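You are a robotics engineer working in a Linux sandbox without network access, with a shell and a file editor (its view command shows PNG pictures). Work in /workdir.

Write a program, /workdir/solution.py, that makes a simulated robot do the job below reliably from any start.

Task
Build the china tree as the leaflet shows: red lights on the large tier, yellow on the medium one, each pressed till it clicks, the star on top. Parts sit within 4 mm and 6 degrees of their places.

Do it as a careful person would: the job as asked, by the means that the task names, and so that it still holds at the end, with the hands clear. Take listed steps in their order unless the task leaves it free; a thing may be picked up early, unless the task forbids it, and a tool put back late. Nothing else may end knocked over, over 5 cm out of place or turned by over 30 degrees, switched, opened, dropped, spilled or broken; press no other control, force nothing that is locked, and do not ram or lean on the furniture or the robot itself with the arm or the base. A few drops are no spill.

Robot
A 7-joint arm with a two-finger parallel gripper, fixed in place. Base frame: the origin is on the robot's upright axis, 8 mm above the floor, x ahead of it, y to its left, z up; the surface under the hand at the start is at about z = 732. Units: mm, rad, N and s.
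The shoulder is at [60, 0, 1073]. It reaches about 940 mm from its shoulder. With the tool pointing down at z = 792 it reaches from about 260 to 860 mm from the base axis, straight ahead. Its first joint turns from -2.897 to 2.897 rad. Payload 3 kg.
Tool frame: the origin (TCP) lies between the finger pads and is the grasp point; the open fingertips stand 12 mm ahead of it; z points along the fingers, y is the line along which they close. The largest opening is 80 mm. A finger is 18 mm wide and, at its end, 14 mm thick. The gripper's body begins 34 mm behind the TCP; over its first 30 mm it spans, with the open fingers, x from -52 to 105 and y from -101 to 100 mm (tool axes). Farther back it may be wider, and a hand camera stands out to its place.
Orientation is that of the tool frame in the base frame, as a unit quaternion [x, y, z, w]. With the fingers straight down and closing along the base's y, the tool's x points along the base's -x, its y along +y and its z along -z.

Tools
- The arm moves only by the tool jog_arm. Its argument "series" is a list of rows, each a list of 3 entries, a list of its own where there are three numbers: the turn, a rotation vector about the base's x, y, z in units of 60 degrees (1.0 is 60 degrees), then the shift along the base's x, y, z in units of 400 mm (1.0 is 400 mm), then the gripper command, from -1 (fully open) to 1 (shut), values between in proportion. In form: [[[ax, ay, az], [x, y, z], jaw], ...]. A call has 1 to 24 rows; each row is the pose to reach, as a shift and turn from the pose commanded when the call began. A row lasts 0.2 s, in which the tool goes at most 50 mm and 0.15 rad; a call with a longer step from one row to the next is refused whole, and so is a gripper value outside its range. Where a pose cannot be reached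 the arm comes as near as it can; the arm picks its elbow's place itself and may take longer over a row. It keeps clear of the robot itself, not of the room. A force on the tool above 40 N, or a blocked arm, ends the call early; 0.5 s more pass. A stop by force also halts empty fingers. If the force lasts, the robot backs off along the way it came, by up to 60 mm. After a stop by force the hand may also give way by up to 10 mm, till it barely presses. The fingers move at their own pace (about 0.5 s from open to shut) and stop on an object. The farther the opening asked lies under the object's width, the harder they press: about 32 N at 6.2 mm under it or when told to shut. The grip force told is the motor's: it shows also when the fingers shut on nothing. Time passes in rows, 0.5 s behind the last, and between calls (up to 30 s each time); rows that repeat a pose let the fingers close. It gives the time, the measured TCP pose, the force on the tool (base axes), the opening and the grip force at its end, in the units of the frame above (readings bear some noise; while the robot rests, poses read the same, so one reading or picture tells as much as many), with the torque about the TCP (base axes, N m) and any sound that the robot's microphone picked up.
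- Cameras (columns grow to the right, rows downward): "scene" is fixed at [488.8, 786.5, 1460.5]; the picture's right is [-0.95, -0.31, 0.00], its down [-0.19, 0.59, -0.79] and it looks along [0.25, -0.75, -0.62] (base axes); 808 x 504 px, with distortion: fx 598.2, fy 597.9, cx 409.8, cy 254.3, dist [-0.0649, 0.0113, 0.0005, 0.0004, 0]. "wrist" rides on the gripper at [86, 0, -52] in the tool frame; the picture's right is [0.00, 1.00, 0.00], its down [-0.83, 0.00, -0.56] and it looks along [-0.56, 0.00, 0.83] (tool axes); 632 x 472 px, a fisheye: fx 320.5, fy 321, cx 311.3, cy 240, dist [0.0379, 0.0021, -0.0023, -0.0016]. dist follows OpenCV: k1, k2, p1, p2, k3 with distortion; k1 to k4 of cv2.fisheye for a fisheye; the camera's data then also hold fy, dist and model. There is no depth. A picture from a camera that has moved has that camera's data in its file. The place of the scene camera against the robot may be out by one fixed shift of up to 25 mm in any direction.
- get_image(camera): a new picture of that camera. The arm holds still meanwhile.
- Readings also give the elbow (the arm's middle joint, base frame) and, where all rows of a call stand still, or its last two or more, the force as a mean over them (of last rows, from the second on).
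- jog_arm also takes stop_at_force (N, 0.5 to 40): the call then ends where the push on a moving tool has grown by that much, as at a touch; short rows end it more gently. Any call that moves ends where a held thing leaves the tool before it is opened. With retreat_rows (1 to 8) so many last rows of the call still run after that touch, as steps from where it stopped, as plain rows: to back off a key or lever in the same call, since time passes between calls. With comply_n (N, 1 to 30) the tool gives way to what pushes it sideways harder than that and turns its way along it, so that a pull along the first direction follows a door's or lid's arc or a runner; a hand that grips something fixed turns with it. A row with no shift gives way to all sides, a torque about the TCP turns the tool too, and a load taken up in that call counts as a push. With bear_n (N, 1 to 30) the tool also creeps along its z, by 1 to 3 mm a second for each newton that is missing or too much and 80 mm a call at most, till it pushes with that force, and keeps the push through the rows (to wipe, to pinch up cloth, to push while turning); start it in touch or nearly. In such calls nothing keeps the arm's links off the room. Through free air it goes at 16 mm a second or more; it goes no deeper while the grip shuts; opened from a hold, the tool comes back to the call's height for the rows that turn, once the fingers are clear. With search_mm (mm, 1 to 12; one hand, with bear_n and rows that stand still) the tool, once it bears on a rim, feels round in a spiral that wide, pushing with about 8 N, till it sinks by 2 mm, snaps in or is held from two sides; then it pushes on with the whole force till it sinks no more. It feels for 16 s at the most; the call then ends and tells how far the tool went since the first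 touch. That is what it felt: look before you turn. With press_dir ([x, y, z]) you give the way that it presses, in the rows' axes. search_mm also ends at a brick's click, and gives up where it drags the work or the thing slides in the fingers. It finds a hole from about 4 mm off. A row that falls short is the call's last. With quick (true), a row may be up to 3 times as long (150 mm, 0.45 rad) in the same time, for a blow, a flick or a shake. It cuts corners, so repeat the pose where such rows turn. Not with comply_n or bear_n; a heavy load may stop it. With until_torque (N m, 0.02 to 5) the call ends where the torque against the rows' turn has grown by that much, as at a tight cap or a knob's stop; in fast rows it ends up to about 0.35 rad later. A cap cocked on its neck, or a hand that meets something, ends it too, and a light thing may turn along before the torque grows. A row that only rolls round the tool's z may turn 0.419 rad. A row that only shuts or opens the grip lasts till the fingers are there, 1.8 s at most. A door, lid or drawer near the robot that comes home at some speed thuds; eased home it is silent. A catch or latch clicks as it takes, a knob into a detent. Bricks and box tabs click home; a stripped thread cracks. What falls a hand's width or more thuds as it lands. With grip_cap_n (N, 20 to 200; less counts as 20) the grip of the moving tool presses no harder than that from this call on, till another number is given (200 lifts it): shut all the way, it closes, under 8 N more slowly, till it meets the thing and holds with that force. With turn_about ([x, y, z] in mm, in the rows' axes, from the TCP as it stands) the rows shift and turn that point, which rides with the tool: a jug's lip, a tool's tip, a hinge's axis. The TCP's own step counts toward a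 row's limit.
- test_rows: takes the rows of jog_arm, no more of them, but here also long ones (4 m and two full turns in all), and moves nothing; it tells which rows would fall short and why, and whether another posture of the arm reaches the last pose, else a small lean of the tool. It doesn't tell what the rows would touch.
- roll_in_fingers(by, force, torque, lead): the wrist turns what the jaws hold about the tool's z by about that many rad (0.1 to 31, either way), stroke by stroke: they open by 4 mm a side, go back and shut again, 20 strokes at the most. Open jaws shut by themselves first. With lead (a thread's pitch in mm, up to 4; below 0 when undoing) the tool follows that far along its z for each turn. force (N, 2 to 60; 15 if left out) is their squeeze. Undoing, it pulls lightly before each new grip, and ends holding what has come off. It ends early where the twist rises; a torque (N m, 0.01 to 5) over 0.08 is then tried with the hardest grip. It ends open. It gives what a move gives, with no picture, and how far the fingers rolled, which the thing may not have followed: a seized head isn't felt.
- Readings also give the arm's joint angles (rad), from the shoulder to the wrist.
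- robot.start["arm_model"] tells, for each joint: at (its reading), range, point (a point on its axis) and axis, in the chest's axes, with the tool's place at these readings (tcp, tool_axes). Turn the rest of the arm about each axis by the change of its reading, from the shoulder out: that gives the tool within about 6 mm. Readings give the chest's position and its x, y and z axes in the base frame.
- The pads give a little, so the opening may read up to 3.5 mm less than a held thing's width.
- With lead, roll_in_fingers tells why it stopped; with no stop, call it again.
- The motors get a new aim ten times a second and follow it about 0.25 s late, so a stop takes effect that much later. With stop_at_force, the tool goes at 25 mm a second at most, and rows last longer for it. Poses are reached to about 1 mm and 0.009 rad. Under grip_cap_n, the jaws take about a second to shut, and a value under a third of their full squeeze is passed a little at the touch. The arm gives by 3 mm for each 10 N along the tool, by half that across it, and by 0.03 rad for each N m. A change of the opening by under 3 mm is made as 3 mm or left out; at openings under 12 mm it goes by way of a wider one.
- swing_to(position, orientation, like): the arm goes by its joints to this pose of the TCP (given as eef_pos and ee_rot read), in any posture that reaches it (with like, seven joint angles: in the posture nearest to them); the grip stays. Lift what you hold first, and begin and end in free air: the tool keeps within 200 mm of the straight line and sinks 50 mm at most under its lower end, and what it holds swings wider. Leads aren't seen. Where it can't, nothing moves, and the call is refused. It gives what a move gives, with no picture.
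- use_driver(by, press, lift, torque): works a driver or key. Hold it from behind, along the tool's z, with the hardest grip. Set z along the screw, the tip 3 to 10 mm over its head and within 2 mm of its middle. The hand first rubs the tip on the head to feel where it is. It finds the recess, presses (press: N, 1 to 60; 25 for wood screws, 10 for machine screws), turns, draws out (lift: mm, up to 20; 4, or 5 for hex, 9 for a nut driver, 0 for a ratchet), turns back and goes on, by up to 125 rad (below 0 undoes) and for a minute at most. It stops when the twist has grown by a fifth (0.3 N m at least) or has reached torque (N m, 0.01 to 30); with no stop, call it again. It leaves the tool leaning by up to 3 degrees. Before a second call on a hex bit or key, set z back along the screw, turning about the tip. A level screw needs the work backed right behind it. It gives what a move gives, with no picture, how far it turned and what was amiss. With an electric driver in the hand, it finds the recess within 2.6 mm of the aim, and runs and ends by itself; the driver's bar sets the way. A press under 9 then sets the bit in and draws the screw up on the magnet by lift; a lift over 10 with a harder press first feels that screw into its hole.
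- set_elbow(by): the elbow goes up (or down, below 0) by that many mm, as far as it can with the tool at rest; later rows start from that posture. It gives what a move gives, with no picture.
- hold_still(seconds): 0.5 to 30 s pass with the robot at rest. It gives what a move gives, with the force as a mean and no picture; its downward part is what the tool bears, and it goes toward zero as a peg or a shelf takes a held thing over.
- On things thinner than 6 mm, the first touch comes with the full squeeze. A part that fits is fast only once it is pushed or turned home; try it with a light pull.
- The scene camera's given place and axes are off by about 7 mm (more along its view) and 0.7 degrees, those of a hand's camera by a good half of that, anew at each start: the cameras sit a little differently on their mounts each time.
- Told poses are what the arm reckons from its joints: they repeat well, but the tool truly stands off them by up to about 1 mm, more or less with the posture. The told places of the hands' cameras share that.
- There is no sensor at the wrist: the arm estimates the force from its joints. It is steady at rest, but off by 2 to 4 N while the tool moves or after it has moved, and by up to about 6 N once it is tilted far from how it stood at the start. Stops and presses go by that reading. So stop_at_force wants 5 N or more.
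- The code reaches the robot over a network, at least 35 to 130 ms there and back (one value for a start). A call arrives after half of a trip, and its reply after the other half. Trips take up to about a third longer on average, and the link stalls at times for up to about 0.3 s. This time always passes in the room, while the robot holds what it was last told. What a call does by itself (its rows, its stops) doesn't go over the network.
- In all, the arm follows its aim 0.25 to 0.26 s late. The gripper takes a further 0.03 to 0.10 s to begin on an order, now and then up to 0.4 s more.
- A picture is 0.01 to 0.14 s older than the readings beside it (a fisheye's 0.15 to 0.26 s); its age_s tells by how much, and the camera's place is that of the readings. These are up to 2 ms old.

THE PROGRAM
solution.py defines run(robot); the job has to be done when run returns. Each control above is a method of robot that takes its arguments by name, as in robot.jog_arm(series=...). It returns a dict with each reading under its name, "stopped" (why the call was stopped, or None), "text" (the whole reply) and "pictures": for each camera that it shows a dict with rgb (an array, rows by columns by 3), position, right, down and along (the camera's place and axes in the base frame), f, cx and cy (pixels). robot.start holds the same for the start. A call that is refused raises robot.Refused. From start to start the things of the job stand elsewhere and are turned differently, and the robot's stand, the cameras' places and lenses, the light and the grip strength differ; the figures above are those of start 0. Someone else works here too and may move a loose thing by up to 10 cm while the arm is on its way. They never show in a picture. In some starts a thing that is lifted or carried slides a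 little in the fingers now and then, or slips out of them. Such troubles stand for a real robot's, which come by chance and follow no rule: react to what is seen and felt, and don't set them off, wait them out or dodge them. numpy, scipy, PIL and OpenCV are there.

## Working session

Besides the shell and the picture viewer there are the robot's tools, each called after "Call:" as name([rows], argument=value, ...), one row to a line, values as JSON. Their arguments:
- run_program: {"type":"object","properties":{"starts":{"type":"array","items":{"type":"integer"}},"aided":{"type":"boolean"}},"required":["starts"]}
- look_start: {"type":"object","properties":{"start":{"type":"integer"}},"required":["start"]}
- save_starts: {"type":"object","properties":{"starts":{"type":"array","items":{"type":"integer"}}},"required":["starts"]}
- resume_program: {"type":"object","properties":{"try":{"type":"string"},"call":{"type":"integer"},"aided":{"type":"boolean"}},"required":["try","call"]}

Start 0 reads:
clock: 0.0
eef_pos: [289.8, -405.4, 1013.2]
ee_rot: [0.001, 1.0, 0.0, 0.0]
wrist_force: [0.0, 0.0, 0.0]
ft_torque: [0.0, 0.0, 0.0]
gripper_width: 80.0
gripper_force: 0.0
joint angles: [-1.018, -0.169, -0.037, 2.423, -0.007, 0.888, -1.049]
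elbow: [72.1, -25.1, 1398.0]
chest position: [0.0, -0.1, 1073.1]
chest axes: [[1.0, 0.0, 0.0], [0.0, 1.0, 0.0], [0.0, 0.0, 1.0]]
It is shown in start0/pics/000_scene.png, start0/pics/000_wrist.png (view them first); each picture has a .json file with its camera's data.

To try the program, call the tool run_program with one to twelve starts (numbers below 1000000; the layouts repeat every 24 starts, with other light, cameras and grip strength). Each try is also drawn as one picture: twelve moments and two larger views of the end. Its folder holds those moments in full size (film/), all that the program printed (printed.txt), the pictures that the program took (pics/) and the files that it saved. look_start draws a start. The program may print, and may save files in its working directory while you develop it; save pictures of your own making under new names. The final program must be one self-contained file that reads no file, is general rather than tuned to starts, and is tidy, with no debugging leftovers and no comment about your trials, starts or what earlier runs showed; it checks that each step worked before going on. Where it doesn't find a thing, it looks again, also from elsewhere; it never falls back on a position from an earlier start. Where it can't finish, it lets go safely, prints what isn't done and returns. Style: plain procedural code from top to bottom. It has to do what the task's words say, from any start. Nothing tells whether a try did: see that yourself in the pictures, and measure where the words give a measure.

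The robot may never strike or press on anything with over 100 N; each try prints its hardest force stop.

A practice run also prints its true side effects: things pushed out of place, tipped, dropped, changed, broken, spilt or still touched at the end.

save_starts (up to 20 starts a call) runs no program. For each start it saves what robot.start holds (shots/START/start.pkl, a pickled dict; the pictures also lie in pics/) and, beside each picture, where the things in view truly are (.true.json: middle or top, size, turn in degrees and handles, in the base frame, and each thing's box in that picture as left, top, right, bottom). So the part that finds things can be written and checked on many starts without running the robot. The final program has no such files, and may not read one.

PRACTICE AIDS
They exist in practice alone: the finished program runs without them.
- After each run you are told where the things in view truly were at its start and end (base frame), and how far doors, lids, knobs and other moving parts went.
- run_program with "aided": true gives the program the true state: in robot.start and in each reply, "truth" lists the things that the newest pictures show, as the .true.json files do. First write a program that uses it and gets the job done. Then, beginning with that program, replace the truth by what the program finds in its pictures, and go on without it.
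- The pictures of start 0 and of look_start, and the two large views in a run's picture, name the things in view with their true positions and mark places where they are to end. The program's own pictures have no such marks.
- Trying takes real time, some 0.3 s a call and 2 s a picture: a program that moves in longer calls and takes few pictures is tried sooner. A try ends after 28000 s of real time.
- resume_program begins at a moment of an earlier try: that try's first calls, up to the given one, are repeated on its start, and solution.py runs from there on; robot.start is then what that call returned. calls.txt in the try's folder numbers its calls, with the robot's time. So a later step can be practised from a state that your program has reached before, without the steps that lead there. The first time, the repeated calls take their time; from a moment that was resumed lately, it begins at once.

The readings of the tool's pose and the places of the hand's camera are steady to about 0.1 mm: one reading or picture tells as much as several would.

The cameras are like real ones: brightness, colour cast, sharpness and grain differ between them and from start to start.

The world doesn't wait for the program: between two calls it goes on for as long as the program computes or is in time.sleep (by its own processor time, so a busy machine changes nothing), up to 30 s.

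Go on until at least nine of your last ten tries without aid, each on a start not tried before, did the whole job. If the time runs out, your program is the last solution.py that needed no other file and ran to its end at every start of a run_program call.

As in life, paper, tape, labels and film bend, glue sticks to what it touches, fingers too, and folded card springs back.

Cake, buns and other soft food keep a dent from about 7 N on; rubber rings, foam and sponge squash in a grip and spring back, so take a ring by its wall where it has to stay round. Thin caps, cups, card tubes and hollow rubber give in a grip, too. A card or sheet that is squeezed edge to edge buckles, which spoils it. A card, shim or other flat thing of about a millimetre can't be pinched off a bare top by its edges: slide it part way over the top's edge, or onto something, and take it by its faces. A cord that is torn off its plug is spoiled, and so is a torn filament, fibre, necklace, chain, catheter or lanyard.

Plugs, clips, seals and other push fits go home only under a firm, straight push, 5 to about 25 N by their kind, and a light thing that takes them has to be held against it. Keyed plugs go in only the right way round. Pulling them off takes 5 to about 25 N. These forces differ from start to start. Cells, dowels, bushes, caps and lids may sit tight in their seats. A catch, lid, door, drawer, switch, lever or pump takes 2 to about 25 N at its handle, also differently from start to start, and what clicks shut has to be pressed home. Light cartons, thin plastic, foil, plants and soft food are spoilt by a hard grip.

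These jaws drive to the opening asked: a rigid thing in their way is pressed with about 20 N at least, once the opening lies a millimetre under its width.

```bash
cd /workdir; ls -laR . | head -50; cat start0/pics/*.json; nproc; free -g
```

```text
.:
total 16
drwxr-xr-x  4 agent agent 4096 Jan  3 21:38 .
drwxr-xr-x 22 root  root  4096 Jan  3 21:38 ..
drwxr-xr-x  2 agent agent 4096 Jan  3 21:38 pics
drwxr-xr-x  3 agent agent 4096 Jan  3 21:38 start0

./pics:
total 8
drwxr-xr-x 2 agent agent 4096 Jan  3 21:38 .
drwxr-xr-x 4 agent agent 4096 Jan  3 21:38 ..

./start0:
total 12
drwxr-xr-x 3 agent agent 4096 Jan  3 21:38 .
drwxr-xr-x 4 agent agent 4096 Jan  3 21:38 ..
drwxr-xr-x 2 agent agent 4096 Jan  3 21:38 pics

./start0/pics:
total 1080
drwxr-xr-x 2 agent agent   4096 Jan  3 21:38 .
drwxr-xr-x 3 agent agent   4096 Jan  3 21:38 ..
-rw-r--r-- 1 agent agent    274 Jan  1  1970 000_scene.json
-rw-r--r-- 1 agent agent 650012 Jan  1  1970 000_scene.png
-rw-r--r-- 1 agent agent    273 Jan  1  1970 000_wrist.json
-rw-r--r-- 1 agent agent 437649 Jan  1  1970 000_wrist.png
{"position": [488.8, 786.5, 1460.5], "right": [-0.9499, -0.3126, 0.0], "down": [-0.1937, 0.5884, -0.785], "along": [0.2454, -0.7457, -0.6194], "f": 598.2, "cx": 409.8, "cy": 254.3, "fy": 597.9, "dist": [-0.0649, 0.0113, 0.0005, 0.0004, 0], "model": "radial", "age_s": 0.088}{"position": [204.1, -404.5, 1065.8], "right": [0.0021, 1.0, -0.0008], "down": [0.8269, -0.0013, 0.5624], "along": [0.5624, -0.0019, -0.8269], "f": 320.5, "cx": 311.3, "cy": 240.0, "fy": 321.0, "dist": [0.0379, 0.0021, -0.0023, -0.0016], "model": "fisheye", "age_s": 0.247}2
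               total        used        free      shared  buff/cache   available
Mem:               3           0           3           0           0           3
Swap:              0           0           0
```

View /workdir/start0/pics/000_scene.png

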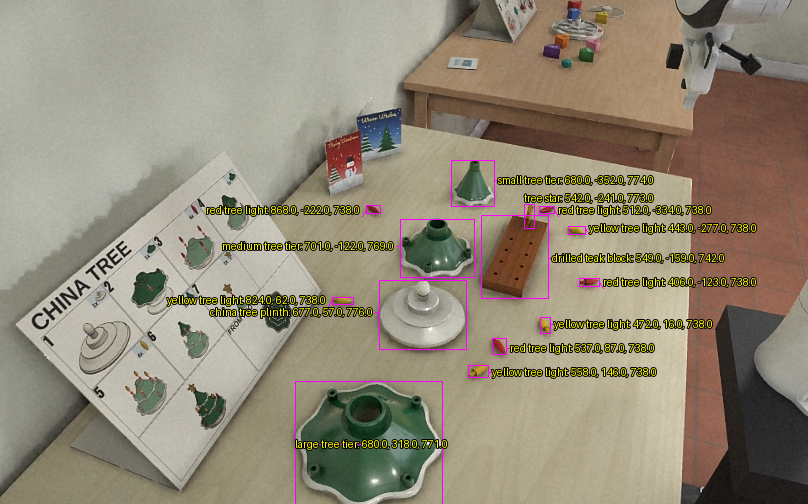

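View /workdir/start0/pics/000_wrist.png

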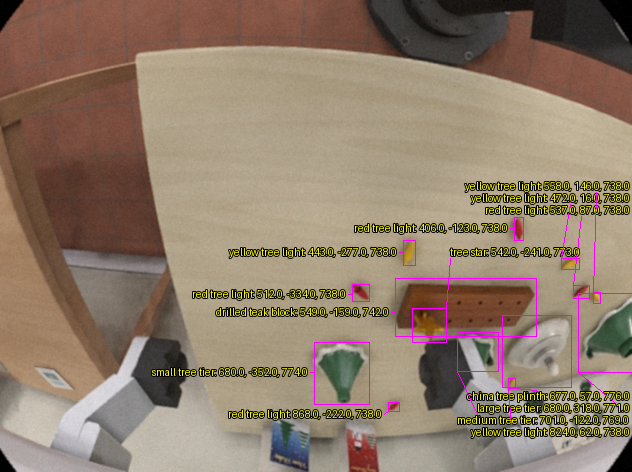

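Call:
save_starts(starts=[0,1,2,3,4,5,6,7,8,9,10,11])

```text
shots/0: start.pkl, pics/000_scene.true.json, pics/000_wrist.true.json
shots/1: start.pkl, pics/000_scene.true.json, pics/000_wrist.true.json
shots/2: start.pkl, pics/000_scene.true.json, pics/000_wrist.true.json
shots/3: start.pkl, pics/000_scene.true.json, pics/000_wrist.true.json
shots/4: start.pkl, pics/000_scene.true.json, pics/000_wrist.true.json
shots/5: start.pkl, pics/000_scene.true.json, pics/000_wrist.true.json
shots/6: start.pkl, pics/000_scene.true.json, pics/000_wrist.true.json
shots/7: start.pkl, pics/000_scene.true.json, pics/000_wrist.true.json
shots/8: start.pkl, pics/000_scene.true.json, pics/000_wrist.true.json
shots/9: start.pkl, pics/000_scene.true.json, pics/000_wrist.true.json
shots/10: start.pkl, pics/000_scene.true.json, pics/000_wrist.true.json
shots/11: start.pkl, pics/000_scene.true.json, pics/000_wrist.true.json
```

```bash
cd /workdir; ls -R shots | head -30; cat shots/0/pics/*scene*.true.json; python3 -c "
import pickle
d=pickle.load(open('shots/0/start.pkl','rb'))
for k,v in d.items():
    if k!='pictures': print(k,v)
for c,p in d['pictures'].items():
    print(c,{k:(v if k!='rgb' else v.shape) for k,v in p.items()})
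"; python3 -V; pip list 2>/dev/null
```

```text
shots:
0
1
10
11
2
3
4
5
6
7
8
9

shots/0:
pics
start.pkl

shots/0/pics:
000_scene.json
000_scene.png
000_scene.true.json
000_wrist.json
000_wrist.png
000_wrist.true.json

shots/1:
pics
start.pkl

{"time_s": 0.0, "things": [{"name": "china tree plinth", "centre": [677.0, 57.0, 776.0], "size": [148.0, 148.0, 87.0], "yaw": -90.0, "tilt": 0, "foot_top_z": [732.0, 820.0], "box": [379, 280, 466, 349]}, {"name": "large tree tier", "centre": [680.0, 318.0, 771.0], "size": [210.0, 210.0, 78.0], "yaw": 12.0, "tilt": 0, "foot_top_z": [732.0, 810.0], "box": [295, 381, 442, 510]}, {"name": "medium tree tier", "centre": [701.0, -122.0, 769.0], "size": [150.0, 150.0, 74.0], "yaw": -89.0, "tilt": 0, "foot_top_z": [732.0, 806.0], "box": [400, 219, 474, 277]}, {"name": "small tree tier", "centre": [680.0, -352.0, 774.0], "size": [98.0, 98.0, 84.0], "yaw": -41.0, "tilt": 0, "foot_top_z": [732.0, 816.0], "box": [451, 160, 494, 206]}, {"name": "tree star", "centre": [542.0, -241.0, 773.0], "size": [49.0, 12.0, 67.0], "yaw": -95.0, "tilt": 0, "foot_top_z": [739.0, 806.0], "box": [524, 204, 534, 228]}, {"name": "red tree light", "centre": [512.0, -334.0, 738.0], "size": [12.0, 12.0, 37.0], "yaw": 40.0, "tilt": 90, "foot_top_z": [732.0, 745.0], "box": [539, 206, 554, 213]}, {"name": "red tree light", "centre": [868.0, -222.0, 738.0], "size": [12.0, 12.0, 37.0], "yaw": 155.0, "tilt": 90, "foot_top_z": [732.0, 745.0], "box": [366, 205, 380, 213]}, {"name": "red tree light", "centre": [406.0, -123.0, 738.0], "size": [12.0, 12.0, 37.0], "yaw": -153.0, "tilt": 90, "foot_top_z": [732.0, 745.0], "box": [579, 278, 599, 286]}, {"name": "red tree light", "centre": [537.0, 87.0, 738.0], "size": [12.0, 12.0, 37.0], "yaw": 133.0, "tilt": 90, "foot_top_z": [732.0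, 745.0], "box": [492, 338, 506, 354]}, {"name": "yellow tree light", "centre": [824.0, 62.0, 738.0], "size": [12.0, 12.0, 37.0], "yaw": -166.0, "tilt": 90, "foot_top_z": [732.0, 745.0], "box": [332, 297, 353, 304]}, {"name": "yellow tree light", "centre": [472.0, 16.0, 738.0], "size": [12.0, 12.0, 37.0], "yaw": -60.0, "tilt": 90, "foot_top_z": [732.0, 745.0], "box": [540, 317, 550, 333]}, {"name": "yellow tree light", "centre": [558.0, 146.0, 738.0], "size": [12.0, 12.0, 37.0], "yaw": -128.0, "tilt": 90, "foot_top_z": [732.0, 745.0], "box": [468, 365, 488, 377]}, {"name": "yellow tree light", "centre": [443.0, -277.0, 738.0], "size": [12.0, 12.0, 37.0], "yaw": 172.0, "tilt": 90, "foot_top_z": [732.0, 745.0], "box": [568, 226, 585, 234]}, {"name": "drilled teak block", "centre": [549.0, -159.0, 742.0], "size": [220.0, 75.0, 20.0], "yaw": -95.0, "tilt": 0, "foot_top_z": [732.0, 752.0], "box": [481, 215, 548, 298]}]}stopped None
text clock: 0.0
eef_pos: [289.8, -405.4, 1013.2]
ee_rot: [0.001, 1.0, 0.0, 0.0]
wrist_force: [0.0, 0.0, 0.0]
ft_torque: [0.0, 0.0, 0.0]
gripper_width: 80.0
gripper_force: 0.0
joint angles: [-1.018, -0.169, -0.037, 2.423, -0.007, 0.888, -1.049]
elbow: [72.1, -25.1, 1398.0]
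chest position: [0.0, -0.1, 1073.1]
chest axes: [[1.0, 0.0, 0.0], [0.0, 1.0, 0.0], [0.0, 0.0, 1.0]]
clock 0.0
eef_pos [289.8, -405.4, 1013.2]
ee_rot [0.001, 1.0, 0.0, 0.0]
wrist_force [0.0, 0.0, 0.0]
ft_torque [0.0, 0.0, 0.0]
gripper_width 80.0
gripper_force 0.0
joint angles [-1.018, -0.169, -0.037, 2.423, -0.007, 0.888, -1.049]
elbow [72.1, -25.1, 1398.0]
chest position [0.0, -0.1, 1073.1]
chest axes [[1.0, 0.0, 0.0], [0.0, 1.0, 0.0], [0.0, 0.0, 1.0]]
arm_model {'at': [-1.0177, -0.16965, -0.03735, 2.42287, -0.0075, 0.88837, -1.04824], 'range': [[-2.86234, 2.86234], [-1.72788, 1.72788], [-2.86234, 2.86234], [0.10472, 3.03687], [-2.86234, 2.86234], [-0.57596, 3.12414], [-3.64774, 2.07694]], 'point': [[60.0, 0.0, 0.0], [60.0, 0.0, 0.0], [32.0, 45.4, 311.5], [72.0, -25.4, 325.4], [245.8, -329.2, 147.2], [245.8, -329.2, 147.2], [289.7, -405.5, 40.2]], 'axis': [[0.0, 0.0, 1.0], [0.8509, 0.5253, 0.0], [-0.0887, 0.1437, 0.9856], [0.8696, 0.4937, 0.0063], [0.3865, -0.6728, -0.6308], [0.8673, 0.4978, 0.0005], [0.0004, 0.0003, -1.0]], 'slides': [False, False, False, False, False, False, False], 'tcp': [289.7, -405.5, -59.8], 'tool_axes': [[-1.0, 0.0014, -0.0004], [0.0014, 1.0, 0.0003], [0.0004, 0.0003, -1.0]]}
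scene {'position': array([ 488.8,  786.5, 1460.5]), 'right': array([-0.9499, -0.3126,  0.    ]), 'down': array([-0.1937,  0.5884, -0.785 ]), 'along': array([ 0.2454, -0.7457, -0.6194]), 'f': 598.2, 'cx': 409.8, 'cy': 254.3, 'fy': 597.9, 'dist': array([-0.0649,  0.0113,  0.0005,  0.0004,  0.    ]), 'model': 'radial', 'age_s': 0.088, 'rgb': (504, 808, 3)}
wrist {'position': array([ 204.1, -404.5, 1065.8]), 'right': array([ 2.1e-03,  1.0e+00, -8.0e-04]), 'down': array([ 0.8269, -0.0013,  0.5624]), 'along': array([ 0.5624, -0.0019, -0.8269]), 'f': 320.5, 'cx': 311.3, 'cy': 240.0, 'fy': 321.0, 'dist': array([ 0.0379,  0.0021, -0.0023, -0.0016]), 'model': 'fisheye', 'age_s': 0.247, 'rgb': (472, 632, 3)}
Python 3.13.15
```

Call:
save_starts(starts=[12,13,14,15,16,17,18,19,20,21,22,23])

```text
shots/12: start.pkl, pics/000_scene.true.json, pics/000_wrist.true.json
shots/13: start.pkl, pics/000_scene.true.json, pics/000_wrist.true.json
shots/14: start.pkl, pics/000_scene.true.json, pics/000_wrist.true.json
shots/15: start.pkl, pics/000_scene.true.json, pics/000_wrist.true.json
shots/16: start.pkl, pics/000_scene.true.json, pics/000_wrist.true.json
shots/17: start.pkl, pics/000_scene.true.json, pics/000_wrist.true.json
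shots/18: start.pkl, pics/000_scene.true.json, pics/000_wrist.true.json
shots/19: start.pkl, pics/000_scene.true.json, pics/000_wrist.true.json
shots/20: start.pkl, pics/000_scene.true.json, pics/000_wrist.true.json
shots/21: start.pkl, pics/000_scene.true.json, pics/000_wrist.true.json
shots/22: start.pkl, pics/000_scene.true.json, pics/000_wrist.true.json
shots/23: start.pkl, pics/000_scene.true.json, pics/000_wrist.true.json
```

```bash
cd /workdir; mkdir -p v; python3 -c "
import numpy, scipy, cv2, PIL; print(numpy.__version__, scipy.__version__, cv2.__version__, PIL.__version__)
import pickle, numpy as np
for g in range(3):
  ims=[]
  for i in range(g*4,g*4+4):
    d=pickle.load(open(f'shots/{i}/start.pkl','rb'))
    ims.append(d['pictures']['scene']['rgb'][:,:,::-1])
    print(i,ims[-1].shape,d['pictures']['wrist']['rgb'].shape,d['eef_pos'],d['pictures']['scene']['position'],d['pictures']['scene']['f'],d['pictures']['wrist']['f'],d['pictures']['wrist']['model'])
  ims=[cv2.resize(i,(808,504)) for i in ims]
  cv2.imwrite(f'v/g{g}.png',np.vstack([np.hstack(ims[:2]),np.hstack(ims[2:])]))
d=pickle.load(open(f'shots/0/start.pkl','rb'))
im=d['pictures']['scene']['rgb'][:,:,::-1]
cv2.imwrite('v/a.png',cv2.resize(im[140:500,0:340],None,fx=4,fy=4,interpolation=cv2.INTER_CUBIC))
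cv2.imwrite('v/b.png',cv2.resize(im[140:504,280:620],None,fx=4,fy=4,interpolation=cv2.INTER_CUBIC))
"
```

```text
2.3.5 1.16.1 4.12.0 12.3.0
0 (504, 808, 3) (472, 632, 3) [289.8, -405.4, 1013.2] [ 488.8  786.5 1460.5] 598.2 320.5 fisheye
1 (504, 808, 3) (472, 632, 3) [368.0, 155.7, 1071.3] [-254.9  814.4 1631.4] 570.0 320.5 fisheye
2 (504, 808, 3) (472, 632, 3) [476.3, 0.3, 1060.9] [-486.   816.5 1386.2] 564.5 320.5 fisheye
3 (504, 808, 3) (472, 632, 3) [420.6, 93.3, 988.9] [-738.6  930.1 1716.4] 642.6 320.5 fisheye
4 (504, 808, 3) (472, 632, 3) [427.3, 224.7, 1089.5] [   9.2 -277.5 1515. ] 593.1 320.5 fisheye
5 (504, 808, 3) (472, 632, 3) [42.8, 374.6, 1058.0] [ 560.  -103.4 1633.8] 512.4 320.5 fisheye
6 (504, 808, 3) (472, 632, 3) [372.3, 184.8, 1099.9] [ 287.7  996.  1450.5] 584.4 320.5 fisheye
7 (504, 808, 3) (472, 632, 3) [412.0, 255.3, 995.5] [ 220.8 -537.  1400.3] 620.0 320.5 fisheye
8 (504, 808, 3) (472, 632, 3) [535.0, 50.8, 1069.8] [-393.7  428.  1530. ] 570.0 320.5 fisheye
9 (504, 808, 3) (472, 632, 3) [446.4, 326.6, 1069.6] [-329.3  861.6 1940.6] 642.6 320.5 fisheye
10 (504, 808, 3) (472, 632, 3) [42.0, 407.0, 1083.4] [ 491.1    2.1 1649.9] 465.6 320.5 fisheye
11 (504, 808, 3) (472, 632, 3) [158.2, -341.3, 1032.7] [ 730.1  365.1 1587.2] 550.1 320.5 fisheye
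```

View /workdir/v/a.png

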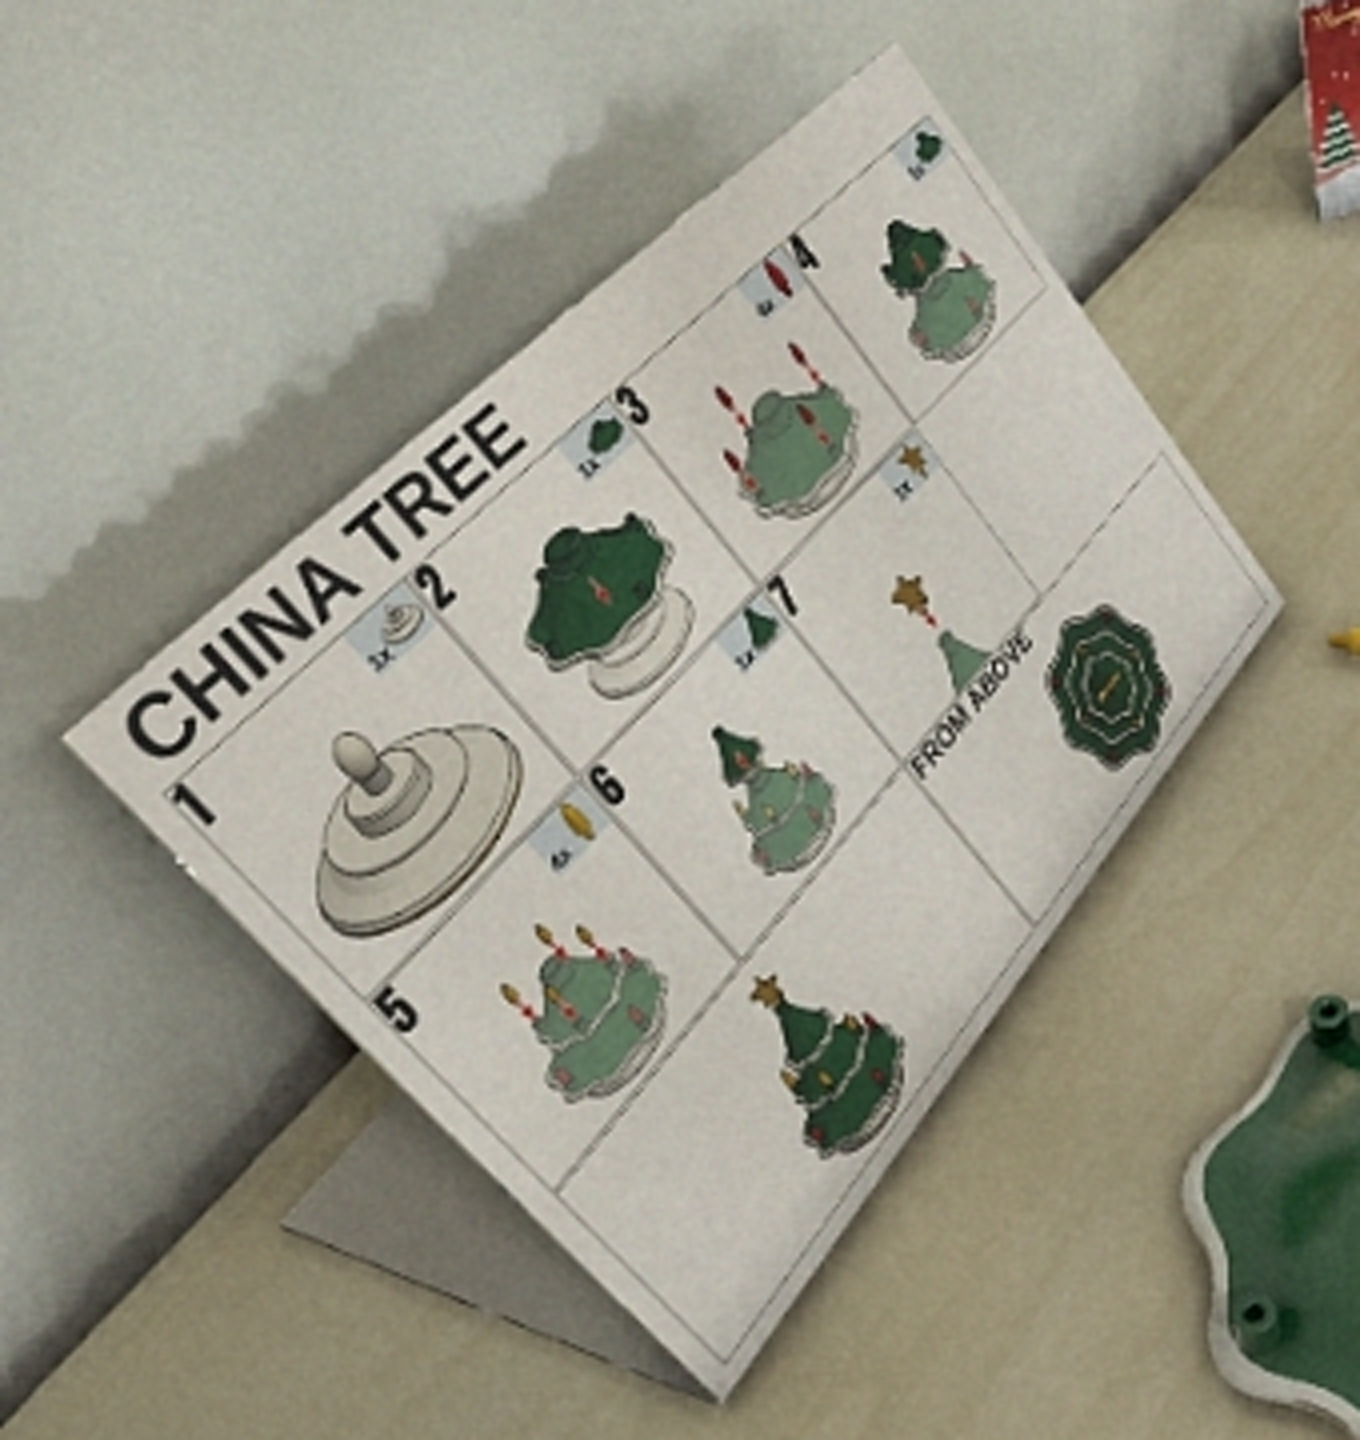

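View /workdir/v/b.png

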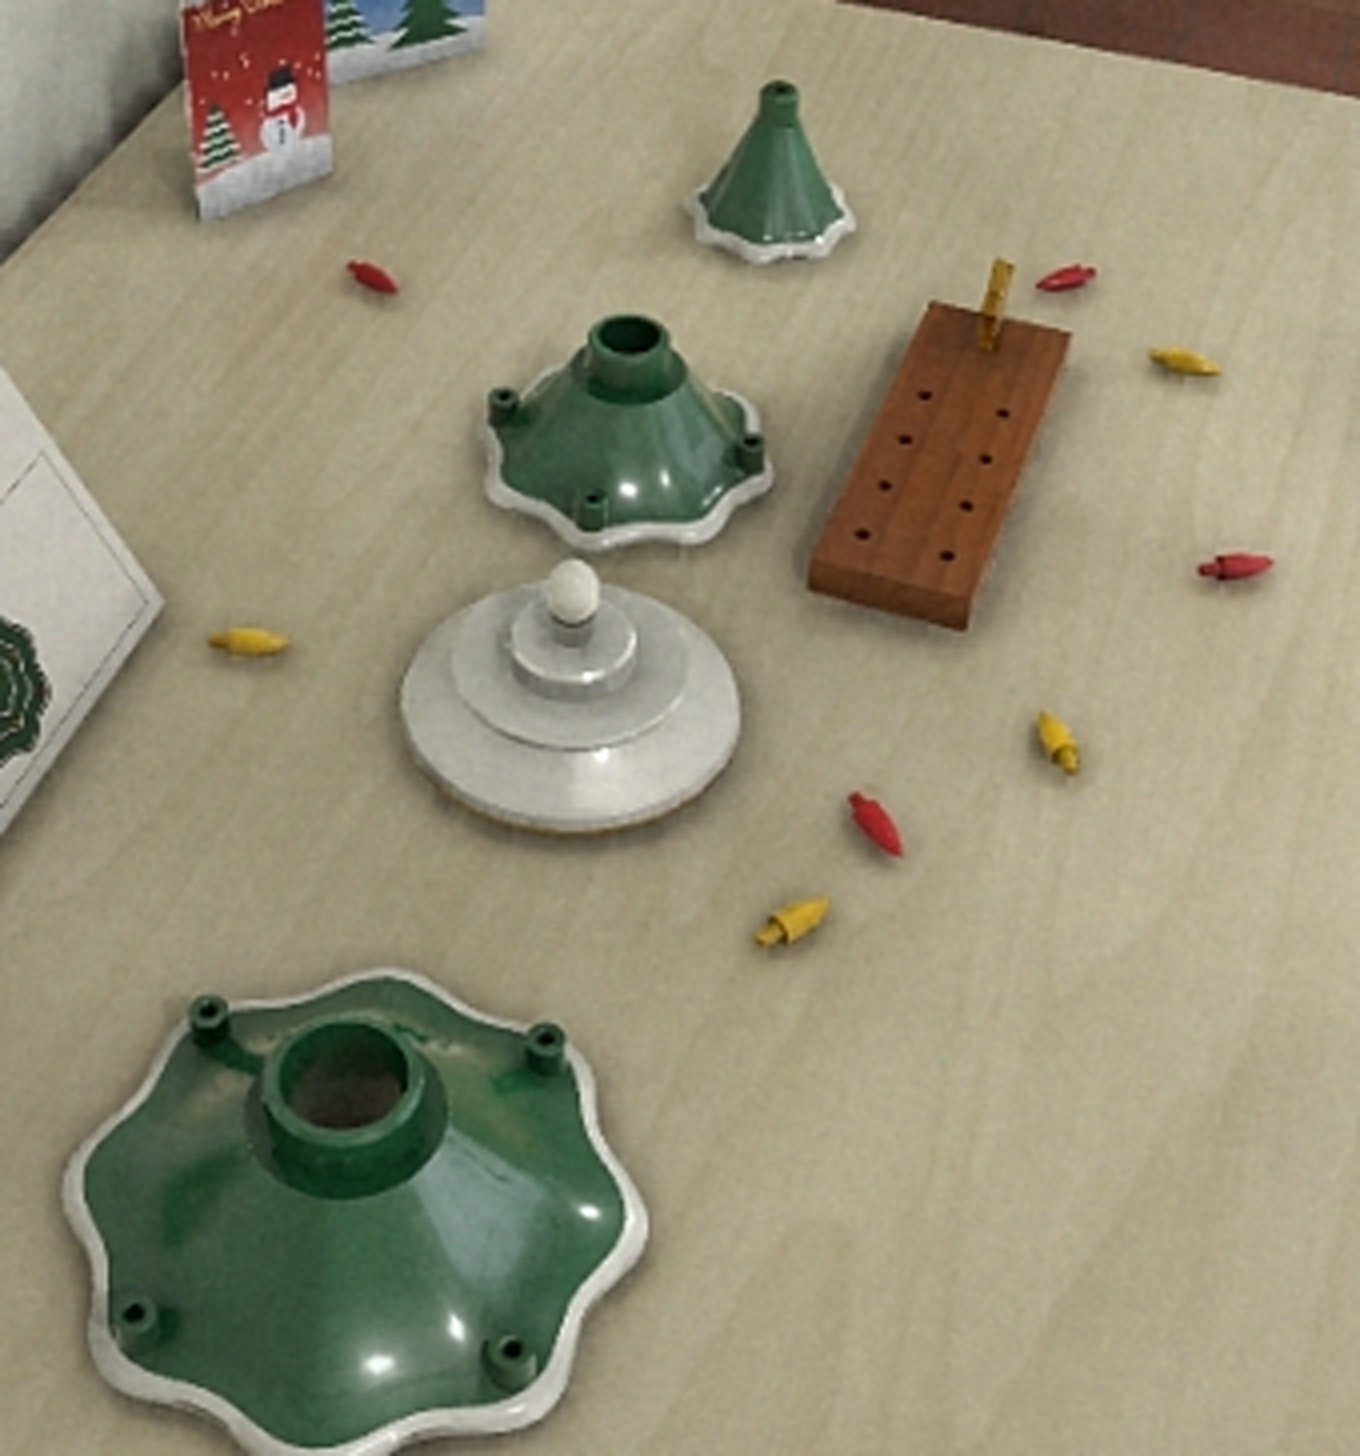

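View /workdir/v/g0.png

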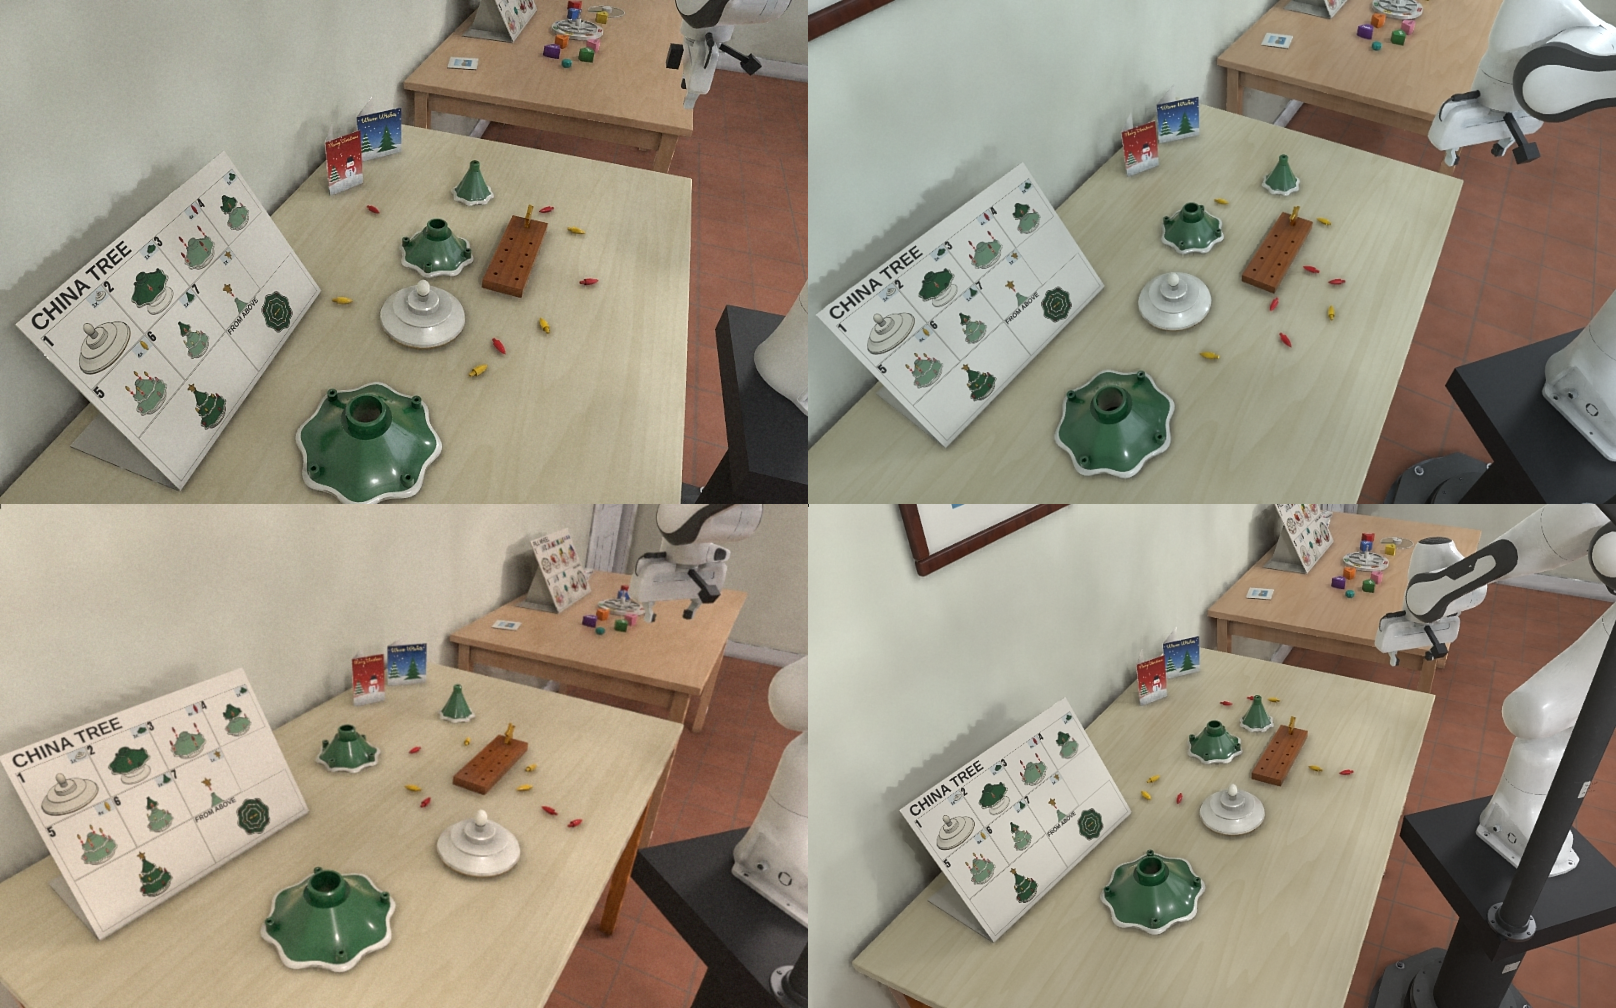

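```bash
cd /workdir; cat > t0.py <<'E'
import pickle, numpy as np, cv2, json
for g in range(6):
  ims=[]
  for i in range(g*4,g*4+4):
    d=pickle.load(open(f'shots/{i}/start.pkl','rb'))
    ims.append(d['pictures']['scene']['rgb'][:,:,::-1])
  cv2.imwrite(f'v/g{g}.png',np.vstack([np.hstack(ims[:2]),np.hstack(ims[2:])]))
tiles=[]
for i in range(24):
    d=pickle.load(open(f'shots/{i}/start.pkl','rb'))
    T=json.load(open(f'shots/{i}/pics/000_scene.true.json'))['things']
    T2=json.load(open(f'shots/{i}/pics/000_wrist.true.json'))['things']
    n1=len(T)
    for t in T2:
        if not any(t['centre']==u['centre'] for u in T): T.append(t)
    s=''
    for t in T:
        c=t['centre']
        if 'light' not in t['name']: s+=f" {t['name'][:5]} r{np.hypot(c[0],c[1]):.0f} a{np.degrees(np.arctan2(c[1],c[0])):.0f} y{t['yaw']:.0f}"
    L=[int(np.hypot(*t['centre'][:2])) for t in T if 'light' in t['name']]
    print(i,n1,len(T),T[0]['foot_top_z'][0],d['chest position'][2],s,sorted(L),set(t['tilt'] for t in T if 'light' in t['name']))
    im=np.full((330,330,3),255,np.uint8)
    P=lambda c:(int(165-c[1]/6),int(200-c[0]/6))
    cv2.circle(im,P((0,0)),10,(0,0,0),1);cv2.circle(im,P((60,0)),int(800/6),(200,200,200),1)
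    for t in T:
        n=t['name'];c=t['centre']
        col=(0,0,255) if 'red' in n else (0,190,220) if 'yellow' in n or 'star' in n else (0,130,0) if 'tier' in n else (120,120,120)
        if 'block' in n:
            a=np.radians(t['yaw']);u=np.array([np.cos(a),np.sin(a)]);v=np.array([-u[1],u[0]])
            cv2.polylines(im,[np.array([P(np.array(c[:2])+u*110*p+v*37*q) for p,q in[(1,1),(1,-1),(-1,-1),(-1,1)]])],True,(20,60,140))
        else: cv2.circle(im,P(c),max(2,int(t['size'][0]/12)),col,-1 if 'light' in n else 1)
    cv2.drawMarker(im,P(d['eef_pos']),(255,0,0),0,8);cv2.drawMarker(im,P(d['pictures']['scene']['position']),(255,0,255),1,8)
    cv2.putText(im,str(i),(5,20),0,.6,(0,0,0));cv2.rectangle(im,(0,0),(329,329),(0,0,0));tiles.append(im[:280])
cv2.imwrite('v/lay.png',np.vstack([np.hstack(tiles[k*6:k*6+6]) for k in range(4)]))
S=set()
for i in range(24):
    for t in json.load(open(f'shots/{i}/pics/000_scene.true.json'))['things']: S.add((t['name'],tuple(t['size'])))
print(S)
E
python3 t0.py
```

```text
0 14 14 732.0 1073.1  china r679 a5 y-90 large r751 a25 y12 mediu r712 a-10 y-89 small r766 a-27 y-41 tree  r593 a-24 y-95 drill r572 a-16 y-95 [424, 472, 522, 544, 576, 611, 826, 895] {90}
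1 13 13 734.0 1073.0  china r821 a55 y-33 large r871 a73 y-88 mediu r881 a41 y-36 small r827 a23 y84 tree  r699 a31 y-44 [517, 538, 585, 599, 630, 663, 721, 881] {90}
2 13 13 734.0 1073.2  china r546 a63 y122 large r782 a79 y-132 mediu r906 a46 y137 small r839 a25 y-72 tree  r630 a28 y-48 [387, 443, 514, 543, 671, 715, 718, 788] {90}
3 13 13 733.0 1072.8  china r651 a63 y155 large r812 a82 y-54 mediu r773 a45 y-35 small r741 a33 y-40 tree  r625 a34 y-40 drill r607 a41 y-40 [439, 509, 777, 779, 858, 860, 861] {90}
4 13 13 735.0 1072.9  china r718 a11 y174 large r822 a34 y50 mediu r714 a-8 y84 small r757 a-20 y-95 tree  r579 a-17 y-94 [368, 440, 553, 570, 592, 635, 684, 799] {90}
5 13 13 748.0 1073.0  china r697 a49 y-52 large r678 a72 y-121 mediu r778 a33 y-48 small r851 a22 y33 tree  r620 a23 y-52 [472, 513, 557, 564, 651, 674, 780, 889] {90}
6 14 14 748.0 1073.1  china r747 a21 y-85 large r832 a40 y114 mediu r788 a0 y179 small r616 a-21 y-11 tree  r570 a-7 y-90 drill r567 a2 y-90 [407, 543, 592, 614, 717, 732, 758, 802] {90}
7 14 14 735.0 1073.1  china r641 a19 y-85 large r757 a36 y-79 mediu r847 a8 y-114 small r805 a-7 y130 tree  r587 a-9 y-86 drill r573 a-1 y-86 [408, 424, 443, 489, 490, 525, 705, 736] {90}
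8 13 13 737.0 1073.0  china r828 a54 y37 large r814 a77 y143 mediu r838 a42 y-38 small r910 a31 y129 tree  r720 a31 y-38 [489, 534, 558, 605, 616, 623, 651, 712] {90}
9 14 14 744.0 1073.2  china r733 a56 y-48 large r790 a75 y-43 mediu r775 a35 y-45 small r460 a33 y-76 tree  r619 a24 y-50 drill r603 a32 y-50 [534, 581, 596, 674, 691, 758, 794, 851] {90}
10 13 13 741.0 1072.9  china r732 a61 y-42 large r810 a80 y137 mediu r791 a47 y-41 small r585 a26 y42 tree  r619 a37 y-43 [473, 568, 607, 723, 727, 822, 837, 854] {90}
11 14 14 735.0 1072.9  china r675 a-27 y-139 large r819 a-6 y-95 mediu r809 a-44 y-138 small r691 a-59 y30 tree  r519 a-56 y-133 drill r507 a-47 y-133 [525, 562, 593, 612, 779, 832, 837, 860] {90}
12 13 13 738.0 1072.9  china r744 a21 y-92 large r931 a39 y122 mediu r760 a7 y-98 small r834 a-6 y96 tree  r584 a-2 y-92 [370, 530, 540, 650, 660, 672, 799, 843] {90}
13 13 13 740.0 1073.0  china r725 a61 y-44 large r705 a87 y-128 mediu r830 a44 y-149 small r849 a31 y-13 tree  r611 a35 y-41 [546, 587, 598, 617, 729, 818, 827, 847] {90}
14 14 14 750.0 1072.9  china r523 a22 y101 large r761 a40 y-52 mediu r748 a-4 y-87 small r703 a-27 y-8 tree  r581 a-16 y-87 drill r558 a-8 y-87 [505, 620, 625, 634, 712, 725, 733, 807] {90}
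15 13 13 744.0 1073.1  china r712 a32 y-84 large r857 a48 y-135 mediu r910 a17 y159 small r840 a5 y-53 tree  r568 a7 y-86 [442, 564, 567, 580, 592, 616, 725, 837] {0, 90}
16 13 13 740.0 1073.1  china r598 a12 y87 large r709 a29 y176 mediu r721 a-9 y86 small r752 a-21 y-104 tree  r608 a-22 y-96 [384, 525, 530, 616, 735, 750, 862, 942] {90}
17 14 14 747.0 1072.9  china r690 a28 y-96 large r813 a45 y-160 mediu r785 a4 y43 small r633 a-15 y1 tree  r601 a-1 y-87 drill r602 a7 y-87 [410, 433, 469, 498, 518, 582, 818, 839] {90}
18 13 13 732.0 1073.0  china r495 a28 y16 large r737 a46 y77 mediu r744 a5 y148 small r697 a-15 y-96 tree  r553 a-11 y-86 [344, 412, 413, 472, 508, 591, 619, 699] {90}
19 13 13 737.0 1073.0  china r747 a14 y-99 large r779 a35 y28 mediu r818 a-1 y68 small r856 a-17 y-128 tree  r599 a-18 y-86 [439, 501, 507, 548, 619, 625, 657, 660] {90}
20 14 14 747.0 1073.0  china r621 a16 y94 large r776 a33 y-22 mediu r749 a-3 y-86 small r796 a-23 y108 tree  r631 a-15 y-89 drill r613 a-8 y-89 [511, 523, 529, 530, 710, 765, 770, 823] {90}
21 14 14 747.0 1073.0  china r699 a59 y-38 large r807 a77 y21 mediu r784 a44 y-39 small r928 a33 y157 tree  r649 a31 y-44 drill r633 a38 y-44 [447, 486, 494, 539, 560, 564, 765, 824] {90}
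22 13 13 744.0 1073.2  china r710 a13 y179 large r815 a37 y141 mediu r721 a-3 y-84 small r820 a-17 y-161 tree  r558 a-15 y-90 [342, 506, 580, 592, 627, 823, 859, 877] {90}
23 14 14 732.0 1073.2  china r805 a48 y127 large r710 a76 y-22 mediu r874 a34 y114 small r716 a10 y163 tree  r646 a22 y-50 drill r625 a29 y-50 [479, 488, 514, 539, 607, 671, 728, 755] {90}
{('tree star', (49.0, 12.0, 67.0)), ('china tree plinth', (148.0, 148.0, 87.0)), ('medium tree tier', (150.0, 150.0, 74.0)), ('drilled teak block', (220.0, 75.0, 20.0)), ('red tree light', (12.0, 12.0, 37.0)), ('small tree tier', (98.0, 98.0, 84.0)), ('yellow tree light', (12.0, 12.0, 37.0)), ('large tree tier', (210.0, 210.0, 78.0))}
```

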